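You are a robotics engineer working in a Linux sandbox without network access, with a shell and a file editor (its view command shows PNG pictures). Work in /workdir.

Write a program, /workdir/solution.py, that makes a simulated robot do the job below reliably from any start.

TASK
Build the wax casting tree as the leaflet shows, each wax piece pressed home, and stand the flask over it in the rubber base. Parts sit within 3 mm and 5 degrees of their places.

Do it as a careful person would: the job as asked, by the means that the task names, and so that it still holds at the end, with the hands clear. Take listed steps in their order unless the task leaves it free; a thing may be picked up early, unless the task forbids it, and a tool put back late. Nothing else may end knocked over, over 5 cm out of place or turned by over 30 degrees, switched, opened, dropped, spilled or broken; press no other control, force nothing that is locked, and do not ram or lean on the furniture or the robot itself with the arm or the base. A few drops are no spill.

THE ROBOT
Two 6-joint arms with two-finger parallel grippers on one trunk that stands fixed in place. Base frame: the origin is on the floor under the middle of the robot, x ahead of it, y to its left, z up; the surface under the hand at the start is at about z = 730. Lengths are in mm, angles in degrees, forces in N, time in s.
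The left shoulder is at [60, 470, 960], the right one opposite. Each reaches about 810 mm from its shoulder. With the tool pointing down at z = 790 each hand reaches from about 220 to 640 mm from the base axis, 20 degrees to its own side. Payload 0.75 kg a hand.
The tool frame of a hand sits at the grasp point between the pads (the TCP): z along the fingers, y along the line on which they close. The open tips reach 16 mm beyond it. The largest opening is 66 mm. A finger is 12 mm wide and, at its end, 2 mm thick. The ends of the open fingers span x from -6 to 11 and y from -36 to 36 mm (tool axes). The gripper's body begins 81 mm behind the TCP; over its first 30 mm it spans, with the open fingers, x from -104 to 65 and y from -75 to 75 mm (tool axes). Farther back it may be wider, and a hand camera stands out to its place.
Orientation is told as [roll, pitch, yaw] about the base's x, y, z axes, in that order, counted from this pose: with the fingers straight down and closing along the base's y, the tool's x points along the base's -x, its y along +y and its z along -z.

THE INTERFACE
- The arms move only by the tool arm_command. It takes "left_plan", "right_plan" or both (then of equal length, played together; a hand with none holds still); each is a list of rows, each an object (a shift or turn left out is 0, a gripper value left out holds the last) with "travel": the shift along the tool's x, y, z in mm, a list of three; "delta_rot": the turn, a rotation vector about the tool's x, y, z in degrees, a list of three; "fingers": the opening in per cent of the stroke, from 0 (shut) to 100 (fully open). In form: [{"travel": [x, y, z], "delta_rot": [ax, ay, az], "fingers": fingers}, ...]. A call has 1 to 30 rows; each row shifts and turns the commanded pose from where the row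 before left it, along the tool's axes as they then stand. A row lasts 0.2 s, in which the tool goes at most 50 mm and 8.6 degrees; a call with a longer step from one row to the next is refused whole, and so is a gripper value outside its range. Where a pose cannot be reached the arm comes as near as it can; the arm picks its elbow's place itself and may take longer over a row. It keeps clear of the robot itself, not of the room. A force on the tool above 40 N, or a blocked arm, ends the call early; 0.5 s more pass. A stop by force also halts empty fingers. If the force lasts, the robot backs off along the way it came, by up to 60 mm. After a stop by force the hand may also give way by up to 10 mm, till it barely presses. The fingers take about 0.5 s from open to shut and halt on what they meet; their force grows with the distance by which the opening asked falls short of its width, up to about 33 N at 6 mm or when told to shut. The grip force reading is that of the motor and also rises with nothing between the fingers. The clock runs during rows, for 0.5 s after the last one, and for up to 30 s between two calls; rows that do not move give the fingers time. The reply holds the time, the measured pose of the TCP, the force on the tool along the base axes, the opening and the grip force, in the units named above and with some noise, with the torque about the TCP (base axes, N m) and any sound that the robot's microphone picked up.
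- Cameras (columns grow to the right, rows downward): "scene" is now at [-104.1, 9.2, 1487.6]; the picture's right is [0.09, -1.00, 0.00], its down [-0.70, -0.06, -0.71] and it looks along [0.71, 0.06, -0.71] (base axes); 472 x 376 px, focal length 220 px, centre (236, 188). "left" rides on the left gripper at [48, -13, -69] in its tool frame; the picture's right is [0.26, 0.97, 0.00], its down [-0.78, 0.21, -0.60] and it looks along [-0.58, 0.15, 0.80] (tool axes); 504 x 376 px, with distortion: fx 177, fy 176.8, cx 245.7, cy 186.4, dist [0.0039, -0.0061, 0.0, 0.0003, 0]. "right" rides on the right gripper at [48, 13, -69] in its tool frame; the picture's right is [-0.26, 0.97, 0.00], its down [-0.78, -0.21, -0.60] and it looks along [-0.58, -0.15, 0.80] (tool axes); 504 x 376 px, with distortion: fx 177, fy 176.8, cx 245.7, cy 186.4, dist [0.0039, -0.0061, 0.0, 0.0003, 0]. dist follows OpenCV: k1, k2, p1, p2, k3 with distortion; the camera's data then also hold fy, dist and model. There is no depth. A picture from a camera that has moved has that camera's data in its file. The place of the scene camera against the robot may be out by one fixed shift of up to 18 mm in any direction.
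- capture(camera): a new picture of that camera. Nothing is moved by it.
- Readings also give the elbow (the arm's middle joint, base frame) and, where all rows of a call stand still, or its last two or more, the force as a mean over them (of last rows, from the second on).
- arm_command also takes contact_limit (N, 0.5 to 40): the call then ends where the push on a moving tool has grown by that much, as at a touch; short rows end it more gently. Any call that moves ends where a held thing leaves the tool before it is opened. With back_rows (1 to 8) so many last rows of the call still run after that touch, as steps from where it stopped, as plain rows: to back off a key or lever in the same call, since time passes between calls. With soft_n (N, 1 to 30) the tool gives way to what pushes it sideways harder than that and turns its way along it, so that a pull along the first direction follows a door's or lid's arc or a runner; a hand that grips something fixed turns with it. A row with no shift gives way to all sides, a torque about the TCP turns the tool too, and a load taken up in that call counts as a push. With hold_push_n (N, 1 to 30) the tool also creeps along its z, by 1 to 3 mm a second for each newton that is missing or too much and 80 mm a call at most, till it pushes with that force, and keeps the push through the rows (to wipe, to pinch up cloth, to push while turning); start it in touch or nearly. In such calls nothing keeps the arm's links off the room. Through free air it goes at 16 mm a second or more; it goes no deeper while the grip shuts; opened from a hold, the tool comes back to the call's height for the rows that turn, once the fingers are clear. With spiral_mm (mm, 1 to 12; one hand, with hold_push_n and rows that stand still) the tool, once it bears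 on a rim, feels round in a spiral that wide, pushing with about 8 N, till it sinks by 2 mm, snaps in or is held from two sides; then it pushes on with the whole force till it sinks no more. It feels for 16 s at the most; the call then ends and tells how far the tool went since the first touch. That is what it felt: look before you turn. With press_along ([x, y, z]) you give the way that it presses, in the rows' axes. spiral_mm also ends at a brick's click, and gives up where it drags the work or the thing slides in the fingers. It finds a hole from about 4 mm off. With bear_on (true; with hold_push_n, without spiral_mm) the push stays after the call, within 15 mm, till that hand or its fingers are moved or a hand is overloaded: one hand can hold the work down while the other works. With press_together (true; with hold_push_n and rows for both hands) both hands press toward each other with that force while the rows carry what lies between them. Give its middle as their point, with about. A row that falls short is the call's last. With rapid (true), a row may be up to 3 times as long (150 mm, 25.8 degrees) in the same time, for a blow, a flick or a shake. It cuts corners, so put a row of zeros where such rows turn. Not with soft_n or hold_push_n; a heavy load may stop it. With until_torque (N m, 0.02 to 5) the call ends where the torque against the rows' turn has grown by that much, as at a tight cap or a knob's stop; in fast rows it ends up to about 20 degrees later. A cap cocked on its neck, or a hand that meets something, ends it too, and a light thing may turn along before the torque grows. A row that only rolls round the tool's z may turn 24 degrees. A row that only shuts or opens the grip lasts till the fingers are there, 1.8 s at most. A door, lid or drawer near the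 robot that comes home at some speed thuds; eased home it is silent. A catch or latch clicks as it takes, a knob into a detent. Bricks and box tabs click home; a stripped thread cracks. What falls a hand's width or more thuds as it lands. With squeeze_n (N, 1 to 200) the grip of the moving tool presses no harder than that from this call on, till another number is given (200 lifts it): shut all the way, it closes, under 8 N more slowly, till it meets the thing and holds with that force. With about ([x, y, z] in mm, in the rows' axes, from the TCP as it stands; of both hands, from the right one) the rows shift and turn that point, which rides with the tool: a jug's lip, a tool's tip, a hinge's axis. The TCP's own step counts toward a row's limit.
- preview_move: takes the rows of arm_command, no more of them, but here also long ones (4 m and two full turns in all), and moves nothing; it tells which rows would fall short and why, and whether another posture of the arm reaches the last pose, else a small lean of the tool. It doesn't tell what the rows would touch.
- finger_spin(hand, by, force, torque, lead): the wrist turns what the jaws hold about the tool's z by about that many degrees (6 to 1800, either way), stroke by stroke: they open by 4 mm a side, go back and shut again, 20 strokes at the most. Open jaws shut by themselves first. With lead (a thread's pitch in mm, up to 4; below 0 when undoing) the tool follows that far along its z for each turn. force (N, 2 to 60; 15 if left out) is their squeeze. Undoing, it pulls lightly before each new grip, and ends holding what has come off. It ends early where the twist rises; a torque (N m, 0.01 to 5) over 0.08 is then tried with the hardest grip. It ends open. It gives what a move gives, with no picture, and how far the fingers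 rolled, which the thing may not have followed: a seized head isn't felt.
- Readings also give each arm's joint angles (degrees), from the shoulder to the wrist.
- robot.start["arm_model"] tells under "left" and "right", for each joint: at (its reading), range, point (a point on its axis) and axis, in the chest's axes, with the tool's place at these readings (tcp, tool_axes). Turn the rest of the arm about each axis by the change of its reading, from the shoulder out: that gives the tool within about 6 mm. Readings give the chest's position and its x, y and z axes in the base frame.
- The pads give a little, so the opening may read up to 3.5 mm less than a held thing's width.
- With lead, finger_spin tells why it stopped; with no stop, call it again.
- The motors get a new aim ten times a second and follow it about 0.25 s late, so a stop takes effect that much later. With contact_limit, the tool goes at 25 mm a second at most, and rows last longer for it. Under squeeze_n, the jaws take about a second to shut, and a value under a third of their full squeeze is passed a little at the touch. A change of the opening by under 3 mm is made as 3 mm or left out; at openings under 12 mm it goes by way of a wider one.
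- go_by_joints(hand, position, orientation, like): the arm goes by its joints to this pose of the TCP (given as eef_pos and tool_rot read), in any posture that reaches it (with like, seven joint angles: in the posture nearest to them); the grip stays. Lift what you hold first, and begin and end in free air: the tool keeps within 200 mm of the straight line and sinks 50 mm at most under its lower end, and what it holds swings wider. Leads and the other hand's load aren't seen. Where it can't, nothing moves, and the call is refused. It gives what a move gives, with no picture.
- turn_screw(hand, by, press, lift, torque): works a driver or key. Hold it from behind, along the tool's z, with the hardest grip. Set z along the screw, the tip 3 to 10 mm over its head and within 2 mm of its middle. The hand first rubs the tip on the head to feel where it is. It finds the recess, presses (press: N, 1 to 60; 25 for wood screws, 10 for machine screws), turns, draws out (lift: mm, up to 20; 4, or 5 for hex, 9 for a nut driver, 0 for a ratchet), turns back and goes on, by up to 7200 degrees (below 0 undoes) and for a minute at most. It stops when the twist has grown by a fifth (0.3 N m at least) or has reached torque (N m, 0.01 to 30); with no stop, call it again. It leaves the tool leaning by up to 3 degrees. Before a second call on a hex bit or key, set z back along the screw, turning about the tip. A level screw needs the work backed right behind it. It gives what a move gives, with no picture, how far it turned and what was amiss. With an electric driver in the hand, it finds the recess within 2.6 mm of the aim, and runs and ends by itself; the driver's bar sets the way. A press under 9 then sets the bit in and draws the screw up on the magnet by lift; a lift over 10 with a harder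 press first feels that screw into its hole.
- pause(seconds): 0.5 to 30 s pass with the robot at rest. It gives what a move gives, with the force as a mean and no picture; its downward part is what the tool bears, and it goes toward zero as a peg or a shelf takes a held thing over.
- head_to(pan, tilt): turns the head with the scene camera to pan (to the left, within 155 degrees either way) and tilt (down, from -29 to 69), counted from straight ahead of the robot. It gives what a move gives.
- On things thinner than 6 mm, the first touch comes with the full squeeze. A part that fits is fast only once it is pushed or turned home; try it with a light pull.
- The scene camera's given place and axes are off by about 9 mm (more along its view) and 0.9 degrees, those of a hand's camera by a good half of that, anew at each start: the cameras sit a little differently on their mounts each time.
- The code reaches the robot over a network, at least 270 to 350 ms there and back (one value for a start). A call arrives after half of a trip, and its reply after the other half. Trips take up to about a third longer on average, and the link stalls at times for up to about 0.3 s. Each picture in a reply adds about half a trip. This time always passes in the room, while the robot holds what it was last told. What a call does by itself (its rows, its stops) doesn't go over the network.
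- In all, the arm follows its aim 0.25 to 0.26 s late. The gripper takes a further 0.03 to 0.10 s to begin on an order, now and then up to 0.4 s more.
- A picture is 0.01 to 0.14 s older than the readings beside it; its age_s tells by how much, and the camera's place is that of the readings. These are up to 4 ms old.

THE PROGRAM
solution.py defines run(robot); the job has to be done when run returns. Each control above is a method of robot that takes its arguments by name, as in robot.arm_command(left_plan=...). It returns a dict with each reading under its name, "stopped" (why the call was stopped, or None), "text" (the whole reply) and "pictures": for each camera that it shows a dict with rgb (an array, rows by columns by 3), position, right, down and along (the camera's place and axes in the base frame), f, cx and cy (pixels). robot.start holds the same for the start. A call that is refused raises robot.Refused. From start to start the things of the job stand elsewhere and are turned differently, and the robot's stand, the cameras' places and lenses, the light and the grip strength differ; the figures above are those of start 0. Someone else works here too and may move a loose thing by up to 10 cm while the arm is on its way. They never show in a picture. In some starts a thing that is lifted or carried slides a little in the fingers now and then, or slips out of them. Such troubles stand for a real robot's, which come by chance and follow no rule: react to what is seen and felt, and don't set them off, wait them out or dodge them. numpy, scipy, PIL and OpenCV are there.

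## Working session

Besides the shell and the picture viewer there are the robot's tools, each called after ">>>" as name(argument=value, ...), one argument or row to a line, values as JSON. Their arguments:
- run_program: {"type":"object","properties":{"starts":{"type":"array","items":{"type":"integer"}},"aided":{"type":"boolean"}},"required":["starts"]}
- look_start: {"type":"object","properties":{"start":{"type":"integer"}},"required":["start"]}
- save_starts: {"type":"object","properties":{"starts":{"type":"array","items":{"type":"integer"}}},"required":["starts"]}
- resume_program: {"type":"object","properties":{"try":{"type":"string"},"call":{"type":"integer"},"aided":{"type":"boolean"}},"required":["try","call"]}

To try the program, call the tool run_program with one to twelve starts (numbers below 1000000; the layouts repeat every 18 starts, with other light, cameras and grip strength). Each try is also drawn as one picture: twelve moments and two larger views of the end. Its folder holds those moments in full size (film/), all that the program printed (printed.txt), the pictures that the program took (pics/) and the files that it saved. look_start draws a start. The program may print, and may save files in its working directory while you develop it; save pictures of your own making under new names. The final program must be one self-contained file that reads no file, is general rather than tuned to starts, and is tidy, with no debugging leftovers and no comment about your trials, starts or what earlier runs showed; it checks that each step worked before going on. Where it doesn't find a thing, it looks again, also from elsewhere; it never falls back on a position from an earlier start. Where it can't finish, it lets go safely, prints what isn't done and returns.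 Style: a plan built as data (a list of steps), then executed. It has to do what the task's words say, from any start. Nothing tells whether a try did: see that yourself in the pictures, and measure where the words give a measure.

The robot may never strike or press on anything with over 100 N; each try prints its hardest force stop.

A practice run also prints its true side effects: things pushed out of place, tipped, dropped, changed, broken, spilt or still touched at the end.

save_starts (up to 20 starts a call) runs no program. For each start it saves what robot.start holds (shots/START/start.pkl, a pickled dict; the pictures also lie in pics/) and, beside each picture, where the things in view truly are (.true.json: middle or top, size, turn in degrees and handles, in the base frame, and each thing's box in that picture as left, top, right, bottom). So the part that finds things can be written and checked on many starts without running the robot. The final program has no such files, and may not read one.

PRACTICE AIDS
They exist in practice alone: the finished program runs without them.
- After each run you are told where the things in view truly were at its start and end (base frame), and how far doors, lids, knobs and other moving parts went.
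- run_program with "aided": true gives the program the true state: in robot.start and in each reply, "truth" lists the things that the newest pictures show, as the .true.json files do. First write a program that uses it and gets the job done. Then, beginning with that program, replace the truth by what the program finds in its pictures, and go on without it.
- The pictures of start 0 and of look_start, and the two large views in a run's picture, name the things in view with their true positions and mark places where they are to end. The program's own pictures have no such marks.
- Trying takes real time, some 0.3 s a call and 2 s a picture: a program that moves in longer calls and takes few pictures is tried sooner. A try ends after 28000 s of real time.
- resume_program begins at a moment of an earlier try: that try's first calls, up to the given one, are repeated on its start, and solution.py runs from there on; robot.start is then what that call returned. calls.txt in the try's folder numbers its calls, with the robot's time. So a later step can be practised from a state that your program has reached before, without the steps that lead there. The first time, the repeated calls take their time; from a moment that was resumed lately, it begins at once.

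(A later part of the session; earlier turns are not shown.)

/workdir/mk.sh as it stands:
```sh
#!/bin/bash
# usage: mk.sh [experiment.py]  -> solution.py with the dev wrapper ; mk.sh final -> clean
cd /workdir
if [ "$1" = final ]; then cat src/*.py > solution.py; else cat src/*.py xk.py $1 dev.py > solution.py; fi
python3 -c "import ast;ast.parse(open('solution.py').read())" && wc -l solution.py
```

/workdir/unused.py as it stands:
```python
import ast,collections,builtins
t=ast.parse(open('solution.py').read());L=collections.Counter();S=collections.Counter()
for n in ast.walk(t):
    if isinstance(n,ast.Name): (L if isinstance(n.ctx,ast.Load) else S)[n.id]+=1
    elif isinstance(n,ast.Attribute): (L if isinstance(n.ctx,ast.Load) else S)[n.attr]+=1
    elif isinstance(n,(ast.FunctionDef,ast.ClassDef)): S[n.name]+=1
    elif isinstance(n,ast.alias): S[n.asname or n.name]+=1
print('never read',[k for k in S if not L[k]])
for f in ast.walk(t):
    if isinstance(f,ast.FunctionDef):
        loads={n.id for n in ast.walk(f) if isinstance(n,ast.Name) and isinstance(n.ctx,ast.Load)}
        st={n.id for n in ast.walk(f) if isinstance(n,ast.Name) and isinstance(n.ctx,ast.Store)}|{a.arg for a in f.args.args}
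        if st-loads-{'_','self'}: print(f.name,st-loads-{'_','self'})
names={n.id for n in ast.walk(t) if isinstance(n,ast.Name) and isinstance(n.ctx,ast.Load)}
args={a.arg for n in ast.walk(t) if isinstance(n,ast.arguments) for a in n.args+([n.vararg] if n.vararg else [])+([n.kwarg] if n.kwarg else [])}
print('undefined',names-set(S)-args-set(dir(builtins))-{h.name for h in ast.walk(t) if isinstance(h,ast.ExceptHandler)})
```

```bash
cd /workdir; for s in 237 295 229; do echo == $s; grep -n "released" runs/055_start$s/trace.txt | cut -c1-170; sed -n '/step 8/,/step 9/p' runs/055_start$s/trace.txt | cut -c1-170; done
```

```text
== 237
24:[71 202s]  released red at [ 0.1 -0.   0.1  0.2  0.1 -0.1] sup 0.60/486 base [-0.1  0.3  0.  -0.1  0.1  0.9]
43:[106 296s]  released ring at [-0.2 -0.  -0.  -0.  -0.1  1.1] sup 0.85/125 base [-0.1  0.4 -0.  -0.   0.   0.3]
57:[133 355s]  released ring at [-0.   0.1 -0.1 -0.3 -0.  -0.4] sup 0.86/126 base [ 0.3  0.5 -0.  -0.   0.   0.1]
71:[158 410s]  released ring at [-0.1  0.1 -0.2 -0.5  0.1  1.3] sup 0.89/129 base [ 0.3 -0.2 -0.  -0.   0.1 -1.4]
87:[191 474s]  released ring at [-0.   0.1 -0.1 -0.4  0.3  0.9] sup 0.95/121 base [ 0.7  0.5  0.   0.1  0.1 -1.3]
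105:[226 563s]  released green at [-0.1 -0.1 -0.2  0.3  0.1 -0.1] sup 0.74/435 base [ 0.5  0.6  0.   0.1  0.1 -1.2]
122:[262 655s]  released leaf at [-0.1  0.1 -0.2 -0.5  0.1  1.1] sup 0.93/143 base [-0.7 -0.2  0.   0.1  0.  -1.4]
138:[295 722s]  released leaf at [-0.1  0.1 -0.1 -0.3  0.   0.5] sup 0.96/143 base [-0.1 -0.1 -0.   0.1  0.  -0.3]
154:[324 782s]  released leaf at [-0.1  0.1 -0.1 -0.3  0.   0.7] sup 0.96/113 base [ 0.7  0.7 -0.   0.1  0.1  0.8]
170:[356 851s]  released leaf at [-0.1  0.1 -0.1 -0.3  0.2  0.9] sup 0.95/105 base [-0.4  0.1 -0.   0.1  0.1 -1.1]
187:[391 920s]  released fan at [-0.2  0.2 -0.3 -0.9 -0.1  1.7] sup 0.95/143 base [-0.7  0.3 -0.   0.1  0.1 -1. ]
213:[442 1050s]  released flask at [ -0.6  -0.3   0.5   0.1  -0.1 118.1] sup 0.78/167 base [ 0.1  0.3 -0.   0.1  0.1 -1.1]
[391 920s] === step 8 leave the tree square to the board cpu 119
[391 920s] STASH
[391 920s] === step 9 stand the flask in the base cpu 119
== 295
22:[57 168s]  released red at [ 0.1  0.1  0.1  0.1 -0.3 -0.3] sup 0.72/429 base [ 0.2 -0.1  0.  -0.   0.1  0.4]
43:[101 277s]  released ring at [-0.1  0.1 -0.3 -0.3 -0.1  0.6] sup 0.94/109 base [-0.1  0.4  0.  -0.   0.2 27.5]
59:[135 342s]  released ring at [-0.1  0.2 -0.3 -0.6  0.1  0.5] sup 0.80/102 base [ 0.4  0.6  0.   0.   0.2 27.1]
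75:[176 421s]  released ring at [-0.   0.2 -0.3 -0.7  0.1 -0.3] sup 0.90/93 base [-0.6  0.8  0.   0.   0.2 25.5]
91:[215 494s]  released ring at [-0.1  0.  -0.  -0.2 -0.1  0.4] sup 0.91/102 base [-0.7  1.  -0.   0.   0.2 25.6]
109:[258 587s]  released green at [-0.2 -0.1 -0.3  0.2 -0.  -0.6] sup 0.73/370 base [ 0.3  1.  -0.   0.   0.2 24.2]
126:[290 659s]  released leaf at [-0.1  0.  -0.1 -0.2  0.1  0.8] sup 0.90/137 base [-0.9  0.6 -0.   0.   0.2 22.5]
144:[330 738s]  released leaf at [-0.   0.  -0.  -0.  -0.2 -0.6] sup 0.83/127 base [-0.3  0.2 -0.   0.   0.2 22. ]
160:[364 805s]  released leaf at [-0.   0.1 -0.2 -0.5 -0.3 -0.6] sup 0.88/108 base [ 0.6  0.6 -0.   0.   0.2 22.8]
176:[398 880s]  released leaf at [-0.1  0.  -0.1 -0.3  0.   1.1] sup 0.94/119 base [-0.8 -0.4 -0.   0.   0.2 20.1]
194:[434 947s]  released fan at [-0.1  0.4  0.2 -0.  -0.  -0.6] sup 0.95/106 base [-0.8 -0.4 -0.   0.   0.2 20.1]
210:[469 1023s]  released fan at [-0.2  0.2 -0.3 -0.6 -0.2  1. ] sup 0.88/127 base [-1.2 -0.1 -0.   0.   0.2 20.2]
239:[532 1168s]  released flask at [  -0.4   -0.6    0.4   -0.1   -0.1 -119. ] sup 0.74/151 base [-0.4  0.2 -0.  -0.   0.2 -0.7]
[469 1023s] === step 8 leave the tree square to the board cpu 121
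[469 1023s] STASH
[474 1037s]   confirm fan sup 0.88/108 moved [-0.  -0.   0.3 -0.   0.1  0. ]
[476 1041s]   confirm fan sup 0.89/120 moved [-0.  -0.   0.1  0.1  0.1 -0. ]
[478 1045s]  shut: off [-0.7  0.3  0.  -0.2  0.   0.2] gap 19.8 F [-8. -8.  3.]
[486 1060s] === step 9 stand the flask in the base cpu 125
== 229
24:[66 195s]  released red at [ 0.1  0.   0.1  0.1  0.3 -0. ] sup 0.57/399 base [-0.  -0.6 -0.  -0.   0.1  0.4]
43:[99 276s]  released ring at [-0.1 -0.1  0.1  0.4  0.1  0.4] sup 0.84/104 base [-0.7 -0.7 -0.1 -0.   0.   1. ]
59:[128 337s]  released ring at [-0.1 -0.  -0.  -0.1 -0.3 -0.4] sup 0.87/117 base [-0.5  0.4 -0.1 -0.   0.   2. ]
75:[158 401s]  released ring at [-0.1 -0.  -0.   0.1 -0.   0.2] sup 0.82/108 base [-0.8 -0.3 -0.1  0.   0.1  1.4]
91:[190 466s]  released ring at [-0.1 -0.1  0.1  0.2 -0.   0.5] sup 0.88/116 base [ 0.4 -0.9 -0.1  0.   0.1  1.3]
111:[225 552s]  released green at [-0.2 -0.1 -0.2  0.3 -0.2  0.1] sup 0.73/353 base [-0.2 -0.8 -0.1  0.   0.1  2.5]
128:[257 636s]  released leaf at [-0.1  0.1 -0.1 -0.3  0.2  0.6] sup 0.84/135 base [-1.1 -0.4 -0.1  0.   0.1  2.1]
144:[290 707s]  released leaf at [-0.4  0.1 -0.2 -0.4 -0.5  2.2] sup 0.89/142 base [ 0.2  0.3 -0.1  0.   0.1  4.3]
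165:[337 802s]  released leaf at [-0.1  0.  -0.1 -0.2 -0.1  0.6] sup 0.89/102 base [ 1.5 -0.4 -0.1  0.   0.1  4.4]
181:[371 884s]  released leaf at [-0.1  0.  -0.  -0.1  0.3  1.1] sup 0.86/102 base [-0.1 -0.9 -0.1  0.   0.1  1.8]
198:[404 952s]  released fan at [-0.2 -0.  -0.  -0.1 -0.   1.5] sup 0.96/141 base [-0.5 -0.4 -0.1  0.   0.1  2. ]
224:[451 1065s]  released flask at [  -0.5   -0.9   -0.    -0.2    0.  -106. ] sup 0.72/123 base [-0.4 -0.3 -0.1  0.   0.1  2.4]
[404 952s] === step 8 leave the tree square to the board cpu 131
[404 952s] STASH
[404 952s] === step 9 stand the flask in the base cpu 131
```

```bash
cd /workdir; ./mk.sh final; awk 'length>120' solution.py | wc -l; python unused.py; grep -nE "open\(|pickle|truth|DEV|trace|import " solution.py; cp solution.py final_056.py; sed -n 1,22p solution.py
```

```text
2242 solution.py
0
never read ['run', '_']
undefined set()
7:import contextlib
8:import functools
9:import itertools
11:import cv2
12:import numpy as np
13:from scipy.linalg import block_diag
14:from scipy.spatial import ConvexHull
15:from scipy.spatial.distance import cdist
16:from scipy.spatial.transform import Rotation
788:    """Balls (x, y, z, radius) that trace the surface of a finger."""
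"""Builds the wax casting tree and stands the flask over it.

Every thing is a solid model whose outline is fitted to the camera pictures. One Kalman filter
holds the places of the things together with the errors of the arms and of the cameras.
Lengths are in mm and joint angles in degrees.
"""
import contextlib
import functools
import itertools

import cv2
import numpy as np
from scipy.linalg import block_diag
from scipy.spatial import ConvexHull
from scipy.spatial.distance import cdist
from scipy.spatial.transform import Rotation

# ------------------------------------------------------------------------------------ geometry

EX, EY, EZ = np.eye(3)
DEG = np.pi / 180
```

>>> run_program(
  starts=[320,321,322,324,325,327,328,330,331,333,335,337],
)

```text
start 320: the program ran to its end; ended at 1003 s after 459 calls; force stops 0; side effects: none; picture: runs/056_start320/film.png
truly, at the start (base frame, mm): steel casting flask middle [489.0, -310.0, 809.0], turned 134.0 degrees; red wax tier middle [299.0, -233.0, 762.0], turned -68.0 degrees; green wax tier middle [304.0, -41.0, 766.0], turned 33.0 degrees; beeswax ring middle [310.0, 260.0, 762.0], turned -90.0 degrees; beeswax ring middle [310.0, 210.0, 762.0], turned -90.0 degrees; beeswax ring middle [310.0, 160.0, 762.0], turned -90.0 degrees; beeswax ring middle [310.0, 110.0, 762.0], turned -90.0 degrees; beeswax leaf middle [400.0, 260.0, 765.0], turned -90.0 degrees; beeswax leaf middle [400.0, 210.0, 765.0], turned -90.0 degrees; beeswax leaf middle [400.0, 160.0, 765.0], turned -90.0 degrees; beeswax leaf middle [400.0, 110.0, 765.0], turned -90.0 degrees; beeswax fan middle [490.0, 160.0, 764.0], turned -90.0 degrees; rubber sprue base middle [420.0, -30.0, 750.0], turned -90.0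 degrees; casting kit board middle [400.0, -30.0, 741.0], turned -90.0 degrees; striped cloth middle [415.0, 463.0, 757.0], its own corners [[514.0, 511.0, 748.0], [546.0, 466.0, 744.0], [325.0, 345.0, 730.0], [319.0, 514.0, 730.0]], 29% lying open
truly, at the end (base frame, mm): steel casting flask middle [419.0, -31.0, 817.0], turned 151.0 degrees; red wax tier middle [420.0, -31.0, 774.0], turned 91.0 degrees; green wax tier middle [420.0, -31.0, 814.0], turned 1.0 degrees; beeswax ring middle [447.0, -30.0, 790.0], turned -89.0 degrees; beeswax ring middle [393.0, -31.0, 790.0], turned -87.0 degrees; beeswax ring middle [419.0, -4.0, 790.0], turned -89.0 degrees; beeswax leaf middle [438.0, -48.0, 840.0], turned -89.0 degrees; beeswax leaf middle [437.0, -13.0, 840.0], turned -90.0 degrees; beeswax leaf middle [402.0, -13.0, 840.0], turned -89.0 degrees; striped cloth middle [415.0, 463.0, 757.0], its own corners [[514.0, 511.0, 748.0], [546.0, 466.0, 744.0], [325.0, 345.0, 730.0], [319.0, 514.0, 730.0]], 29% lying open; cloth box middle [350.0, 815.0, 755.0], turned -90.0 degrees
Done: find the board.
Done: find the tiers and the flask.
Done: press the red tier into the base.
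Done: bring the cups within reach.
Done: press the rings into the red cups.
Done: press the green tier into the red one.
Done: press the leaves into the green cups.
Done: press the fan into the top.
Done: leave the tree square to the board.
Done: stand the flask in the base.
Done: take the hands clear.

start 321: the program ran to its end; ended at 1273 s after 541 calls; force stops 0; side effects: none; picture: runs/056_start321/film.png
truly, at the start (base frame, mm): steel casting flask middle [337.0, -150.0, 809.0], turned -25.0 degrees; red wax tier middle [441.0, -370.0, 762.0], turned 153.0 degrees; green wax tier middle [577.0, -210.0, 766.0], turned 137.0 degrees; beeswax ring middle [360.0, 160.0, 762.0], turned -90.0 degrees; beeswax ring middle [360.0, 110.0, 762.0], turned -90.0 degrees; beeswax ring middle [360.0, 60.0, 762.0], turned -90.0 degrees; beeswax ring middle [360.0, 10.0, 762.0], turned -90.0 degrees; beeswax leaf middle [450.0, 160.0, 765.0], turned -90.0 degrees; beeswax leaf middle [450.0, 110.0, 765.0], turned -90.0 degrees; beeswax leaf middle [450.0, 60.0, 765.0], turned -90.0 degrees; beeswax leaf middle [450.0, 10.0, 765.0], turned -90.0 degrees; beeswax fan middle [540.0, 60.0, 764.0], turned -90.0 degrees; rubber sprue base middle [470.0, -130.0, 750.0], turned -90.0 degrees; casting kit board middle [450.0, -130.0, 741.0], turned -90.0 degrees; casting tree leaflet middle [728.0, -130.0, 863.0], turned -90.0 degrees; striped cloth middle [465.0, 363.0, 757.0], its own corners [[564.0, 411.0, 748.0], [596.0, 366.0, 744.0], [375.0, 245.0, 730.0], [369.0, 414.0, 730.0]], 29% lying open
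truly, at the end (base frame, mm): steel casting flask middle [471.0, -129.0, 817.0], turned -168.0 degrees; red wax tier middle [471.0, -129.0, 774.0], turned 178.0 degrees; green wax tier middle [471.0, -129.0, 814.0], turned 178.0 degrees; beeswax ring middle [444.0, -128.0, 790.0], turned -90.0 degrees; beeswax ring middle [498.0, -130.0, 790.0], turned -91.0 degrees; beeswax ring middle [472.0, -102.0, 790.0], turned -92.0 degrees; beeswax leaf middle [453.0, -146.0, 840.0], turned -91.0 degrees; beeswax leaf middle [454.0, -111.0, 840.0], turned -91.0 degrees; striped cloth middle [465.0, 363.0, 757.0], its own corners [[564.0, 411.0, 748.0], [596.0, 366.0, 744.0], [375.0, 245.0, 730.0], [369.0, 414.0, 730.0]], 29% lying open; cloth box middle [400.0, 715.0, 755.0], turned -90.0 degrees; cedar lid middle [647.0, 715.0, 748.0], turned -90.0 degrees; rubber sprue base middle [471.0, -129.0, 750.0], turned -92.0 degrees; casting kit board middle [450.0, -130.0, 741.0], turned -90.0 degrees
Done: find the board.
Done: find the tiers and the flask.
Done: press the red tier into the base.
Done: bring the cups within reach.
Done: press the rings into the red cups.
Done: press the green tier into the red one.
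Done: press the leaves into the green cups.
Done: press the fan into the top.
Done: leave the tree square to the board.
Done: stand the flask in the base.
Done: take the hands clear.

start 322: the program ran to its end; ended at 1151 s after 503 calls; force stops 0; side effects: none; picture: runs/056_start322/film.png
truly, at the start (base frame, mm): steel casting flask middle [459.0, -365.0, 809.0], turned 127.0 degrees; red wax tier middle [572.0, -43.0, 762.0], turned -169.0 degrees; green wax tier middle [334.0, -364.0, 766.0], turned -116.0 degrees; beeswax ring middle [360.0, 210.0, 762.0], turned -90.0 degrees; beeswax ring middle [360.0, 160.0, 762.0], turned -90.0 degrees; beeswax ring middle [360.0, 110.0, 762.0], turned -90.0 degrees; beeswax ring middle [360.0, 60.0, 762.0], turned -90.0 degrees; beeswax leaf middle [450.0, 210.0, 765.0], turned -90.0 degrees; beeswax leaf middle [450.0, 160.0, 765.0], turned -90.0 degrees; beeswax leaf middle [450.0, 110.0, 765.0], turned -90.0 degrees; beeswax leaf middle [450.0, 60.0, 765.0], turned -90.0 degrees; beeswax fan middle [540.0, 110.0, 764.0], turned -90.0 degrees; casting kit board middle [450.0, -80.0, 741.0], turned -90.0 degrees; rubber sprue base middle [470.0, -80.0, 750.0], turned -90.0 degrees; striped cloth middle [465.0, 413.0, 757.0], its own corners [[564.0, 461.0, 748.0], [596.0, 416.0, 744.0], [375.0, 295.0, 730.0], [369.0, 464.0, 730.0]], 29% lying open
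truly, at the end (base frame, mm): steel casting flask middle [470.0, -81.0, 817.0], turned 104.0 degrees; red wax tier middle [470.0, -81.0, 774.0], turned -90.0 degrees; green wax tier middle [470.0, -81.0, 814.0], turned -90.0 degrees; beeswax ring middle [497.0, -81.0, 790.0], turned -89.0 degrees; beeswax ring middle [443.0, -81.0, 790.0], turned -90.0 degrees; beeswax ring middle [470.0, -54.0, 790.0], turned -91.0 degrees; beeswax leaf middle [452.0, -98.0, 840.0], turned -90.0 degrees; beeswax leaf middle [488.0, -99.0, 840.0], turned -91.0 degrees; beeswax leaf middle [488.0, -63.0, 840.0], turned -91.0 degrees; striped cloth middle [465.0, 413.0, 757.0], its own corners [[564.0, 461.0, 748.0], [596.0, 416.0, 744.0], [375.0, 295.0, 730.0], [369.0, 464.0, 730.0]], 29% lying open; cloth box middle [400.0, 765.0, 755.0], turned -90.0 degrees; cedar lid middle [647.0, 765.0, 748.0], turned -90.0 degrees
Done: find the board.
Done: find the tiers and the flask.
Done: press the red tier into the base.
Done: bring the cups within reach.
Done: press the rings into the red cups.
Done: press the green tier into the red one.
Done: press the leaves into the green cups.
Done: press the fan into the top.
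Done: leave the tree square to the board.
Done: stand the flask in the base.
Done: take the hands clear.

start 324: the program ran to its end; ended at 1065 s after 485 calls; force stops 0; side effects: none; picture: runs/056_start324/film.png
truly, at the start (base frame, mm): steel casting flask middle [488.0, -87.0, 809.0], turned 91.0 degrees; red wax tier middle [367.0, 65.0, 762.0], turned -173.0 degrees; green wax tier middle [566.0, 19.0, 766.0], turned 56.0 degrees; beeswax ring middle [360.0, 360.0, 762.0], turned -90.0 degrees; beeswax ring middle [360.0, 310.0, 762.0], turned -90.0 degrees; beeswax ring middle [360.0, 260.0, 762.0], turned -90.0 degrees; beeswax ring middle [360.0, 210.0, 762.0], turned -90.0 degrees; beeswax leaf middle [450.0, 360.0, 765.0], turned -90.0 degrees; beeswax leaf middle [450.0, 310.0, 765.0], turned -90.0 degrees; beeswax leaf middle [450.0, 260.0, 765.0], turned -90.0 degrees; beeswax leaf middle [450.0, 210.0, 765.0], turned -90.0 degrees; beeswax fan middle [540.0, 260.0, 764.0], turned -90.0 degrees; striped cloth middle [465.0, 563.0, 757.0], its own corners [[564.0, 611.0, 748.0], [596.0, 566.0, 744.0], [375.0, 445.0, 730.0], [369.0, 614.0, 730.0]], 29% lying open; rubber sprue base middle [470.0, 70.0, 750.0], turned -90.0 degrees; casting kit board middle [450.0, 70.0, 741.0], turned -90.0 degrees
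truly, at the end (base frame, mm): steel casting flask middle [470.0, 71.0, 817.0], turned 150.0 degrees; red wax tier middle [471.0, 71.0, 774.0], turned -178.0 degrees; green wax tier middle [471.0, 71.0, 814.0], turned 92.0 degrees; beeswax ring middle [498.0, 72.0, 790.0], turned -88.0 degrees; beeswax ring middle [444.0, 70.0, 790.0], turned -88.0 degrees; beeswax ring middle [470.0, 98.0, 790.0], turned -87.0 degrees; beeswax leaf middle [454.0, 53.0, 840.0], turned -89.0 degrees; beeswax leaf middle [489.0, 54.0, 840.0], turned -88.0 degrees; beeswax leaf middle [488.0, 90.0, 840.0], turned -88.0 degrees; beeswax leaf middle [452.0, 88.0, 840.0], turned -88.0 degrees; beeswax fan middle [471.0, 71.0, 852.0], turned -89.0 degrees; striped cloth middle [465.0, 563.0, 757.0], its own corners [[564.0, 611.0, 748.0], [596.0, 566.0, 744.0], [375.0, 445.0, 730.0], [369.0, 614.0, 730.0]], 29% lying open
Done: find the board.
Done: find the tiers and the flask.
Done: press the red tier into the base.
Done: bring the cups within reach.
Done: press the rings into the red cups.
Done: press the green tier into the red one.
Done: press the leaves into the green cups.
Done: press the fan into the top.
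Done: leave the tree square to the board.
Done: stand the flask in the base.
Done: take the hands clear.

start 325: the program ran to its end; ended at 1070 s after 464 calls; force stops 0; side effects: none; picture: runs/056_start325/film.png
truly, at the start (base frame, mm): steel casting flask middle [462.0, -238.0, 809.0], turned 41.0 degrees; red wax tier middle [290.0, -183.0, 760.0], turned 120.0 degrees; green wax tier middle [369.0, -350.0, 766.0], turned 89.0 degrees; beeswax ring middle [310.0, 210.0, 762.0], turned -90.0 degrees; beeswax ring middle [310.0, 160.0, 762.0], turned -90.0 degrees; beeswax ring middle [310.0, 110.0, 762.0], turned -90.0 degrees; beeswax ring middle [310.0, 60.0, 762.0], turned -90.0 degrees; beeswax leaf middle [400.0, 210.0, 765.0], turned -90.0 degrees; beeswax leaf middle [400.0, 160.0, 765.0], turned -90.0 degrees; beeswax leaf middle [400.0, 110.0, 765.0], turned -90.0 degrees; beeswax leaf middle [400.0, 60.0, 765.0], turned -90.0 degrees; beeswax fan middle [490.0, 110.0, 764.0], turned -90.0 degrees; rubber sprue base middle [420.0, -80.0, 750.0], turned -90.0 degrees; casting kit board middle [400.0, -80.0, 741.0], turned -90.0 degrees; casting tree leaflet middle [681.0, -134.0, 863.0], turned -90.0 degrees; striped cloth middle [415.0, 413.0, 757.0], its own corners [[514.0, 461.0, 748.0], [546.0, 416.0, 744.0], [325.0, 295.0, 730.0], [319.0, 464.0, 730.0]], 29% lying open
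truly, at the end (base frame, mm): steel casting flask middle [421.0, -82.0, 817.0], turned -149.0 degrees; red wax tier middle [421.0, -81.0, 774.0], turned 2.0 degrees; green wax tier middle [421.0, -81.0, 814.0], turned 92.0 degrees; beeswax ring middle [448.0, -81.0, 790.0], turned -87.0 degrees; beeswax ring middle [394.0, -82.0, 790.0], turned -87.0 degrees; beeswax leaf middle [438.0, -63.0, 840.0], turned -87.0 degrees; beeswax leaf middle [402.0, -64.0, 840.0], turned -89.0 degrees; striped cloth middle [415.0, 413.0, 757.0], its own corners [[514.0, 461.0, 748.0], [546.0, 416.0, 744.0], [325.0, 295.0, 730.0], [319.0, 464.0, 730.0]], 29% lying open; cloth box middle [350.0, 765.0, 755.0], turned -90.0 degrees; cedar lid middle [597.0, 765.0, 748.0], turned -90.0 degrees; casting tree leaflet middle [681.0, -134.0, 863.0], turned -90.0 degrees
Done: find the board.
Done: find the tiers and the flask.
Done: press the red tier into the base.
Done: bring the cups within reach.
Done: press the rings into the red cups.
Done: press the green tier into the red one.
Done: press the leaves into the green cups.
Done: press the fan into the top.
Done: leave the tree square to the board.
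Done: stand the flask in the base.
Done: take the hands clear.

start 327: the program ran to its end; ended at 1081 s after 469 calls; force stops 0; side effects: none; picture: runs/056_start327/film.png
truly, at the start (base frame, mm): steel casting flask middle [494.0, -247.0, 809.0], turned -80.0 degrees; red wax tier middle [350.0, -194.0, 762.0], turned -6.0 degrees; green wax tier middle [340.0, -436.0, 748.0], turned 102.0 degrees; beeswax ring middle [310.0, 210.0, 762.0], turned -90.0 degrees; beeswax ring middle [310.0, 160.0, 762.0], turned -90.0 degrees; beeswax ring middle [310.0, 110.0, 762.0], turned -90.0 degrees; beeswax ring middle [310.0, 60.0, 762.0], turned -90.0 degrees; beeswax leaf middle [400.0, 210.0, 765.0], turned -90.0 degrees; beeswax leaf middle [400.0, 160.0, 765.0], turned -90.0 degrees; beeswax leaf middle [400.0, 110.0, 765.0], turned -90.0 degrees; beeswax leaf middle [400.0, 60.0, 765.0], turned -90.0 degrees; beeswax fan middle [490.0, 110.0, 764.0], turned -90.0 degrees; casting kit board middle [400.0, -80.0, 741.0], turned -90.0 degrees; rubber sprue base middle [420.0, -80.0, 750.0], turned -90.0 degrees; striped cloth middle [415.0, 413.0, 757.0], its own corners [[514.0, 461.0, 748.0], [546.0, 416.0, 744.0], [325.0, 295.0, 730.0], [319.0, 464.0, 730.0]], 29% lying open; casting tree leaflet middle [674.0, 12.0, 863.0], turned -91.0 degrees
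truly, at the end (base frame, mm): steel casting flask middle [420.0, -79.0, 817.0], turned 74.0 degrees; red wax tier middle [419.0, -79.0, 774.0], turned 178.0 degrees; green wax tier middle [419.0, -79.0, 814.0], turned -91.0 degrees; beeswax ring middle [418.0, -106.0, 790.0], turned -91.0 degrees; beeswax ring middle [392.0, -79.0, 790.0], turned -89.0 degrees; beeswax ring middle [420.0, -52.0, 790.0], turned -91.0 degrees; beeswax leaf middle [401.0, -97.0, 840.0], turned -90.0 degrees; beeswax leaf middle [437.0, -97.0, 840.0], turned -89.0 degrees; beeswax leaf middle [437.0, -62.0, 840.0], turned -92.0 degrees; beeswax leaf middle [402.0, -61.0, 840.0], turned -89.0 degrees; striped cloth middle [415.0, 413.0, 757.0], its own corners [[514.0, 461.0, 748.0], [546.0, 416.0, 744.0], [325.0, 295.0, 730.0], [319.0, 464.0, 730.0]], 29% lying open; cloth box middle [350.0, 765.0, 755.0], turned -90.0 degrees; cedar lid middle [597.0, 765.0, 748.0], turned -90.0 degrees
Done: find the board.
Done: find the tiers and the flask.
Done: press the red tier into the base.
Done: bring the cups within reach.
Done: press the rings into the red cups.
Done: press the green tier into the red one.
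Done: press the leaves into the green cups.
Done: press the fan into the top.
Done: leave the tree square to the board.
Done: stand the flask in the base.
Done: take the hands clear.

start 328: the program ran to its end; ended at 1257 s after 551 calls; force stops 0; side effects: none; picture: runs/056_start328/film.png
truly, at the start (base frame, mm): steel casting flask middle [346.0, -171.0, 809.0], turned 38.0 degrees; red wax tier middle [566.0, -475.0, 762.0], turned 86.0 degrees; green wax tier middle [570.0, -324.0, 766.0], turned 179.0 degrees; beeswax ring middle [410.0, 110.0, 762.0], turned -90.0 degrees; beeswax ring middle [410.0, 60.0, 762.0], turned -90.0 degrees; beeswax ring middle [410.0, 10.0, 762.0], turned -90.0 degrees; beeswax ring middle [410.0, -40.0, 762.0], turned -90.0 degrees; beeswax leaf middle [500.0, 110.0, 765.0], turned -90.0 degrees; beeswax leaf middle [500.0, 60.0, 765.0], turned -90.0 degrees; beeswax leaf middle [500.0, 10.0, 765.0], turned -90.0 degrees; beeswax leaf middle [500.0, -40.0, 765.0], turned -90.0 degrees; beeswax fan middle [590.0, 10.0, 764.0], turned -90.0 degrees; rubber sprue base middle [520.0, -180.0, 750.0], turned -90.0 degrees; casting kit board middle [500.0, -180.0, 741.0], turned -90.0 degrees; striped cloth middle [515.0, 313.0, 757.0], its own corners [[614.0, 361.0, 748.0], [646.0, 316.0, 744.0], [425.0, 195.0, 730.0], [419.0, 364.0, 730.0]], 29% lying open; casting tree leaflet middle [776.0, -190.0, 863.0], turned -90.0 degrees
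truly, at the end (base frame, mm): steel casting flask middle [519.0, -180.0, 817.0], turned 1.0 degrees; red wax tier middle [520.0, -180.0, 774.0], turned 91.0 degrees; green wax tier middle [520.0, -180.0, 814.0], turned -179.0 degrees; beeswax ring middle [521.0, -207.0, 790.0], turned -90.0 degrees; beeswax ring middle [493.0, -181.0, 790.0], turned -89.0 degrees; beeswax ring middle [520.0, -153.0, 790.0], turned -89.0 degrees; beeswax leaf middle [503.0, -198.0, 840.0], turned -88.0 degrees; beeswax leaf middle [502.0, -163.0, 840.0], turned -91.0 degrees; beeswax leaf middle [538.0, -162.0, 840.0], turned -88.0 degrees; striped cloth middle [515.0, 313.0, 757.0], its own corners [[614.0, 361.0, 748.0], [646.0, 316.0, 744.0], [425.0, 195.0, 730.0], [419.0, 364.0, 730.0]], 29% lying open; cloth box middle [450.0, 665.0, 755.0], turned -90.0 degrees; rubber sprue base middle [520.0, -180.0, 750.0], turned -88.0 degrees; cedar lid middle [697.0, 665.0, 748.0], turned -90.0 degrees; casting kit board middle [500.0, -180.0, 741.0], turned -90.0 degrees
Done: find the board.
Done: find the tiers and the flask.
Done: press the red tier into the base.
Done: bring the cups within reach.
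Done: press the rings into the red cups.
Done: press the green tier into the red one.
Done: press the leaves into the green cups.
Done: press the fan into the top.
Done: leave the tree square to the board.
Done: stand the flask in the base.
Done: take the hands clear.

start 330: the program ran to its end; ended at 1238 s after 539 calls; force stops 0; side effects: none; picture: runs/056_start330/film.png
truly, at the start (base frame, mm): steel casting flask middle [609.0, -260.0, 809.0], turned -171.0 degrees; red wax tier middle [601.0, -111.0, 762.0], turned 17.0 degrees; green wax tier middle [442.0, 68.0, 766.0], turned 78.0 degrees; beeswax ring middle [460.0, 310.0, 762.0], turned -90.0 degrees; beeswax ring middle [460.0, 260.0, 762.0], turned -90.0 degrees; beeswax ring middle [460.0, 210.0, 762.0], turned -90.0 degrees; beeswax ring middle [460.0, 160.0, 762.0], turned -90.0 degrees; beeswax leaf middle [550.0, 310.0, 765.0], turned -90.0 degrees; beeswax leaf middle [550.0, 260.0, 765.0], turned -90.0 degrees; beeswax leaf middle [550.0, 210.0, 765.0], turned -90.0 degrees; beeswax leaf middle [550.0, 160.0, 765.0], turned -90.0 degrees; beeswax fan middle [640.0, 210.0, 764.0], turned -90.0 degrees; casting kit board middle [550.0, 20.0, 741.0], turned -90.0 degrees; rubber sprue base middle [570.0, 20.0, 750.0], turned -90.0 degrees
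truly, at the end (base frame, mm): steel casting flask middle [572.0, 19.0, 817.0], turned -165.0 degrees; red wax tier middle [571.0, 20.0, 774.0], turned 90.0 degrees; green wax tier middle [571.0, 20.0, 814.0], turned 90.0 degrees; beeswax ring middle [544.0, 20.0, 790.0], turned -93.0 degrees; beeswax leaf middle [554.0, 2.0, 840.0], turned -91.0 degrees; beeswax leaf middle [589.0, 37.0, 840.0], turned -90.0 degrees; beeswax leaf middle [554.0, 37.0, 840.0], turned -90.0 degrees; striped cloth middle [565.0, 513.0, 757.0], its own corners [[664.0, 561.0, 748.0], [696.0, 516.0, 744.0], [475.0, 395.0, 730.0], [469.0, 564.0, 730.0]], 29% lying open
Done: find the board.
Done: find the tiers and the flask.
Done: press the red tier into the base.
Done: bring the cups within reach.
Done: press the rings into the red cups.
Done: press the green tier into the red one.
Done: press the leaves into the green cups.
Done: press the fan into the top.
Done: leave the tree square to the board.
Done: stand the flask in the base.
Done: take the hands clear.

start 331: the program ran to its end; ended at 1198 s after 543 calls; force stops 0; side effects: none; picture: runs/056_start331/film.png
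truly, at the start (base frame, mm): steel casting flask middle [567.0, -290.0, 809.0], turned -180.0 degrees; red wax tier middle [396.0, -246.0, 762.0], turned -170.0 degrees; green wax tier middle [408.0, -15.0, 766.0], turned -52.0 degrees; beeswax ring middle [460.0, 260.0, 762.0], turned -90.0 degrees; beeswax ring middle [460.0, 210.0, 762.0], turned -90.0 degrees; beeswax ring middle [460.0, 160.0, 762.0], turned -90.0 degrees; beeswax ring middle [460.0, 110.0, 762.0], turned -90.0 degrees; beeswax leaf middle [550.0, 260.0, 765.0], turned -90.0 degrees; beeswax leaf middle [550.0, 210.0, 765.0], turned -90.0 degrees; beeswax leaf middle [550.0, 160.0, 765.0], turned -90.0 degrees; beeswax fan middle [640.0, 160.0, 764.0], turned -90.0 degrees; striped cloth middle [565.0, 463.0, 757.0], its own corners [[664.0, 511.0, 748.0], [696.0, 466.0, 744.0], [475.0, 345.0, 730.0], [469.0, 514.0, 730.0]], 29% lying open; casting kit board middle [550.0, -30.0, 741.0], turned -90.0 degrees; rubber sprue base middle [570.0, -30.0, 750.0], turned -90.0 degrees
truly, at the end (base frame, mm): steel casting flask middle [570.0, -32.0, 817.0], turned -134.0 degrees; red wax tier middle [570.0, -31.0, 774.0], turned -90.0 degrees; green wax tier middle [570.0, -31.0, 814.0], turned 179.0 degrees; beeswax ring middle [570.0, -58.0, 790.0], turned -89.0 degrees; beeswax ring middle [597.0, -31.0, 790.0], turned -89.0 degrees; beeswax ring middle [543.0, -31.0, 790.0], turned -89.0 degrees; beeswax ring middle [570.0, -4.0, 790.0], turned -90.0 degrees; beeswax leaf middle [552.0, -48.0, 840.0], turned -93.0 degrees; beeswax leaf middle [587.0, -49.0, 840.0], turned -92.0 degrees; beeswax leaf middle [588.0, -13.0, 840.0], turned -91.0 degrees; beeswax leaf middle [553.0, -13.0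, 840.0], turned -90.0 degrees; striped cloth middle [565.0, 463.0, 757.0], its own corners [[664.0, 511.0, 748.0], [696.0, 466.0, 744.0], [475.0, 345.0, 730.0], [469.0, 514.0, 730.0]], 29% lying open; cloth box middle [500.0, 815.0, 755.0], turned -90.0 degrees
Done: find the board.
Done: find the tiers and the flask.
Done: press the red tier into the base.
Done: bring the cups within reach.
Done: press the rings into the red cups.
Done: press the green tier into the red one.
Done: press the leaves into the green cups.
Done: press the fan into the top.
Done: leave the tree square to the board.
Done: stand the flask in the base.
Done: take the hands clear.

start 333: the program ran to its end; ended at 1114 s after 482 calls; force stops 0; side effects: none; picture: runs/056_start333/film.png
truly, at the start (base frame, mm): steel casting flask middle [465.0, -319.0, 809.0], turned 60.0 degrees; red wax tier middle [309.0, -353.0, 762.0], turned -53.0 degrees; green wax tier middle [314.0, -108.0, 766.0], turned 178.0 degrees; beeswax ring middle [360.0, 210.0, 762.0], turned -90.0 degrees; beeswax ring middle [360.0, 160.0, 762.0], turned -90.0 degrees; beeswax ring middle [360.0, 110.0, 762.0], turned -90.0 degrees; beeswax ring middle [360.0, 60.0, 762.0], turned -90.0 degrees; beeswax leaf middle [450.0, 210.0, 765.0], turned -90.0 degrees; beeswax leaf middle [450.0, 160.0, 765.0], turned -90.0 degrees; beeswax leaf middle [450.0, 110.0, 765.0], turned -90.0 degrees; beeswax leaf middle [450.0, 60.0, 765.0], turned -90.0 degrees; beeswax fan middle [540.0, 110.0, 764.0], turned -90.0 degrees; rubber sprue base middle [470.0, -80.0, 750.0], turned -90.0 degrees; casting kit board middle [450.0, -80.0, 741.0], turned -90.0 degrees; striped cloth middle [465.0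, 413.0, 757.0], its own corners [[564.0, 461.0, 748.0], [596.0, 416.0, 744.0], [375.0, 295.0, 730.0], [369.0, 464.0, 730.0]], 29% lying open; casting tree leaflet middle [722.0, -88.0, 863.0], turned -90.0 degrees
truly, at the end (base frame, mm): steel casting flask middle [472.0, -81.0, 817.0], turned 44.0 degrees; red wax tier middle [471.0, -80.0, 774.0], turned 89.0 degrees; green wax tier middle [471.0, -80.0, 814.0], turned -91.0 degrees; beeswax ring middle [471.0, -107.0, 790.0], turned -93.0 degrees; beeswax ring middle [498.0, -80.0, 790.0], turned -92.0 degrees; beeswax ring middle [444.0, -79.0, 790.0], turned -91.0 degrees; beeswax ring middle [472.0, -53.0, 790.0], turned -92.0 degrees; beeswax leaf middle [453.0, -97.0, 840.0], turned -93.0 degrees; beeswax leaf middle [489.0, -62.0, 840.0], turned -92.0 degrees; beeswax leaf middle [454.0, -62.0, 840.0], turned -92.0 degrees; striped cloth middle [465.0, 413.0, 757.0], its own corners [[564.0, 461.0, 748.0], [596.0, 416.0, 744.0], [375.0, 295.0, 730.0], [369.0, 464.0, 730.0]], 29% lying open; cloth box middle [400.0, 765.0, 755.0], turned -90.0 degrees; cedar lid middle [647.0, 765.0, 748.0], turned -90.0 degrees
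Done: find the board.
Done: find the tiers and the flask.
Done: press the red tier into the base.
Done: bring the cups within reach.
Done: press the rings into the red cups.
Done: press the green tier into the red one.
Done: press the leaves into the green cups.
Done: press the fan into the top.
Done: leave the tree square to the board.
Done: stand the flask in the base.
Done: take the hands clear.

start 335: the program ran to its end; ended at 1354 s after 575 calls; force stops 0; side effects: none; picture: runs/056_start335/film.png
truly, at the start (base frame, mm): steel casting flask middle [362.0, -111.0, 809.0], turned 10.0 degrees; red wax tier middle [474.0, -420.0, 762.0], turned 52.0 degrees; green wax tier middle [581.0, -365.0, 766.0], turned -1.0 degrees; beeswax ring middle [410.0, 160.0, 762.0], turned -90.0 degrees; beeswax ring middle [410.0, 110.0, 762.0], turned -90.0 degrees; beeswax ring middle [410.0, 60.0, 762.0], turned -90.0 degrees; beeswax ring middle [410.0, 10.0, 762.0], turned -90.0 degrees; beeswax leaf middle [500.0, 160.0, 765.0], turned -90.0 degrees; beeswax leaf middle [500.0, 110.0, 765.0], turned -90.0 degrees; beeswax fan middle [590.0, 60.0, 764.0], turned -90.0 degrees; striped cloth middle [515.0, 363.0, 757.0], its own corners [[614.0, 411.0, 748.0], [646.0, 366.0, 744.0], [425.0, 245.0, 730.0], [419.0, 414.0, 730.0]], 29% lying open; casting kit board middle [500.0, -130.0, 741.0], turned -90.0 degrees; rubber sprue base middle [520.0, -130.0, 750.0], turned -90.0 degrees
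truly, at the end (base frame, mm): steel casting flask middle [521.0, -129.0, 817.0], turned 28.0 degrees; red wax tier middle [521.0, -130.0, 774.0], turned 179.0 degrees; green wax tier middle [521.0, -130.0, 814.0], turned 179.0 degrees; beeswax ring middle [494.0, -129.0, 790.0], turned -92.0 degrees; beeswax ring middle [548.0, -130.0, 790.0], turned -92.0 degrees; beeswax ring middle [522.0, -103.0, 790.0], turned -93.0 degrees; beeswax leaf middle [504.0, -112.0, 840.0], turned -94.0 degrees; beeswax leaf middle [539.0, -112.0, 840.0], turned -94.0 degrees; striped cloth middle [515.0, 363.0, 757.0], its own corners [[614.0, 411.0, 748.0], [646.0, 366.0, 744.0], [425.0, 245.0, 730.0], [419.0, 414.0, 730.0]], 29% lying open; cloth box middle [450.0, 715.0, 755.0], turned -90.0 degrees; rubber sprue base middle [521.0, -130.0, 750.0], turned -91.0 degrees; cedar lid middle [697.0, 715.0, 748.0], turned -90.0 degrees; casting kit board middle [500.0, -130.0, 741.0], turned -90.0 degrees
Done: find the board.
Done: find the tiers and the flask.
Done: press the red tier into the base.
Done: bring the cups within reach.
Done: press the rings into the red cups.
Done: press the green tier into the red one.
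Done: press the leaves into the green cups.
Done: press the fan into the top.
Done: leave the tree square to the board.
Done: stand the flask in the base.
Done: take the hands clear.

start 337: the program ran to its end; ended at 1084 s after 473 calls; force stops 0; side effects: none; picture: runs/056_start337/film.png
truly, at the start (base frame, mm): steel casting flask middle [451.0, -113.0, 809.0], turned 161.0 degrees; red wax tier middle [300.0, -257.0, 760.0], turned 146.0 degrees; green wax tier middle [460.0, -288.0, 766.0], turned 161.0 degrees; beeswax ring middle [310.0, 310.0, 762.0], turned -90.0 degrees; beeswax ring middle [310.0, 260.0, 762.0], turned -90.0 degrees; beeswax ring middle [310.0, 210.0, 762.0], turned -90.0 degrees; beeswax ring middle [310.0, 160.0, 762.0], turned -90.0 degrees; beeswax leaf middle [400.0, 310.0, 765.0], turned -90.0 degrees; beeswax leaf middle [400.0, 260.0, 765.0], turned -90.0 degrees; beeswax leaf middle [400.0, 210.0, 765.0], turned -90.0 degrees; beeswax leaf middle [400.0, 160.0, 765.0], turned -90.0 degrees; beeswax fan middle [490.0, 210.0, 764.0], turned -90.0 degrees; striped cloth middle [415.0, 513.0, 757.0], its own corners [[514.0, 561.0, 748.0], [546.0, 516.0, 744.0], [325.0, 395.0, 730.0], [319.0, 564.0, 730.0]], 29% lying open; rubber sprue base middle [420.0, 20.0, 750.0], turned -90.0 degrees; casting kit board middle [400.0, 20.0, 741.0], turned -90.0 degrees
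truly, at the end (base frame, mm): steel casting flask middle [419.0, 19.0, 817.0], turned 90.0 degrees; red wax tier middle [420.0, 20.0, 774.0], turned -91.0 degrees; green wax tier middle [420.0, 20.0, 814.0], turned 89.0 degrees; beeswax ring middle [419.0, -7.0, 790.0], turned -91.0 degrees; beeswax ring middle [393.0, 20.0, 790.0], turned -90.0 degrees; beeswax ring middle [420.0, 47.0, 790.0], turned -90.0 degrees; beeswax leaf middle [401.0, 2.0, 840.0], turned -91.0 degrees; beeswax leaf middle [438.0, 37.0, 840.0], turned -92.0 degrees; beeswax leaf middle [402.0, 38.0, 840.0], turned -92.0 degrees; beeswax fan middle [420.0, 20.0, 852.0], turned -91.0 degrees; striped cloth middle [415.0, 513.0, 757.0], its own corners [[514.0, 561.0, 748.0], [546.0, 516.0, 744.0], [325.0, 395.0, 730.0], [319.0, 564.0, 730.0]], 29% lying open
Done: find the board.
Done: find the tiers and the flask.
Done: press the red tier into the base.
Done: bring the cups within reach.
Done: press the rings into the red cups.
Done: press the green tier into the red one.
Done: press the leaves into the green cups.
Done: press the fan into the top.
Done: leave the tree square to the board.
Done: stand the flask in the base.
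Done: take the hands clear.
```

```bash
cd /workdir && cmp solution.py final_056.py && wc -l solution.py && python -m py_compile solution.py && ls runs | tail -14
```

```text
2242 solution.py
055_start314
055_start315
056_start320
056_start321
056_start322
056_start324
056_start325
056_start327
056_start328
056_start330
056_start331
056_start333
056_start335
056_start337
```

View /workdir/runs/056_start335/film.png

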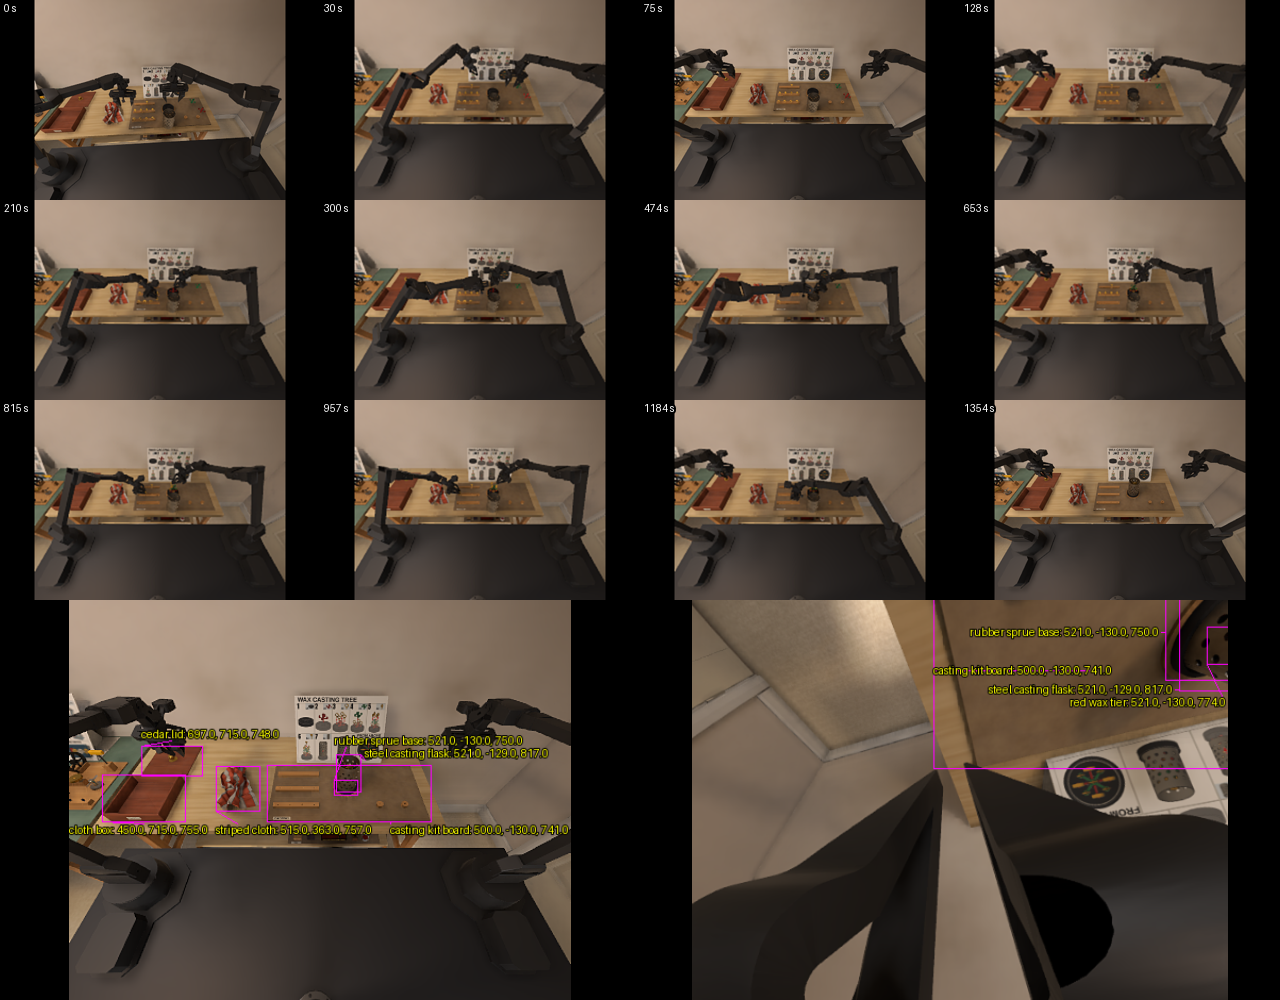

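```bash
cd /workdir && for d in runs/056_start*; do echo "== $d: $(grep -c -i '^done' $d/printed.txt) done lines, $(grep -v -i -c '^done' $d/printed.txt) other"; done; echo; cat runs/056_start335/printed.txt | head -40; ls runs/056_start335
```

```text
== runs/056_start320: 11 done lines, 0 other
== runs/056_start321: 11 done lines, 0 other
== runs/056_start322: 11 done lines, 0 other
== runs/056_start324: 11 done lines, 0 other
== runs/056_start325: 11 done lines, 0 other
== runs/056_start327: 11 done lines, 0 other
== runs/056_start328: 11 done lines, 0 other
== runs/056_start330: 11 done lines, 0 other
== runs/056_start331: 11 done lines, 0 other
== runs/056_start333: 11 done lines, 0 other
== runs/056_start335: 11 done lines, 0 other
== runs/056_start337: 11 done lines, 0 other

Done: find the board.
Done: find the tiers and the flask.
Done: press the red tier into the base.
Done: bring the cups within reach.
Done: press the rings into the red cups.
Done: press the green tier into the red one.
Done: press the leaves into the green cups.
Done: press the fan into the top.
Done: leave the tree square to the board.
Done: stand the flask in the base.
Done: take the hands clear.
calls.txt
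film
film.png
pics
printed.txt
solution.py
```

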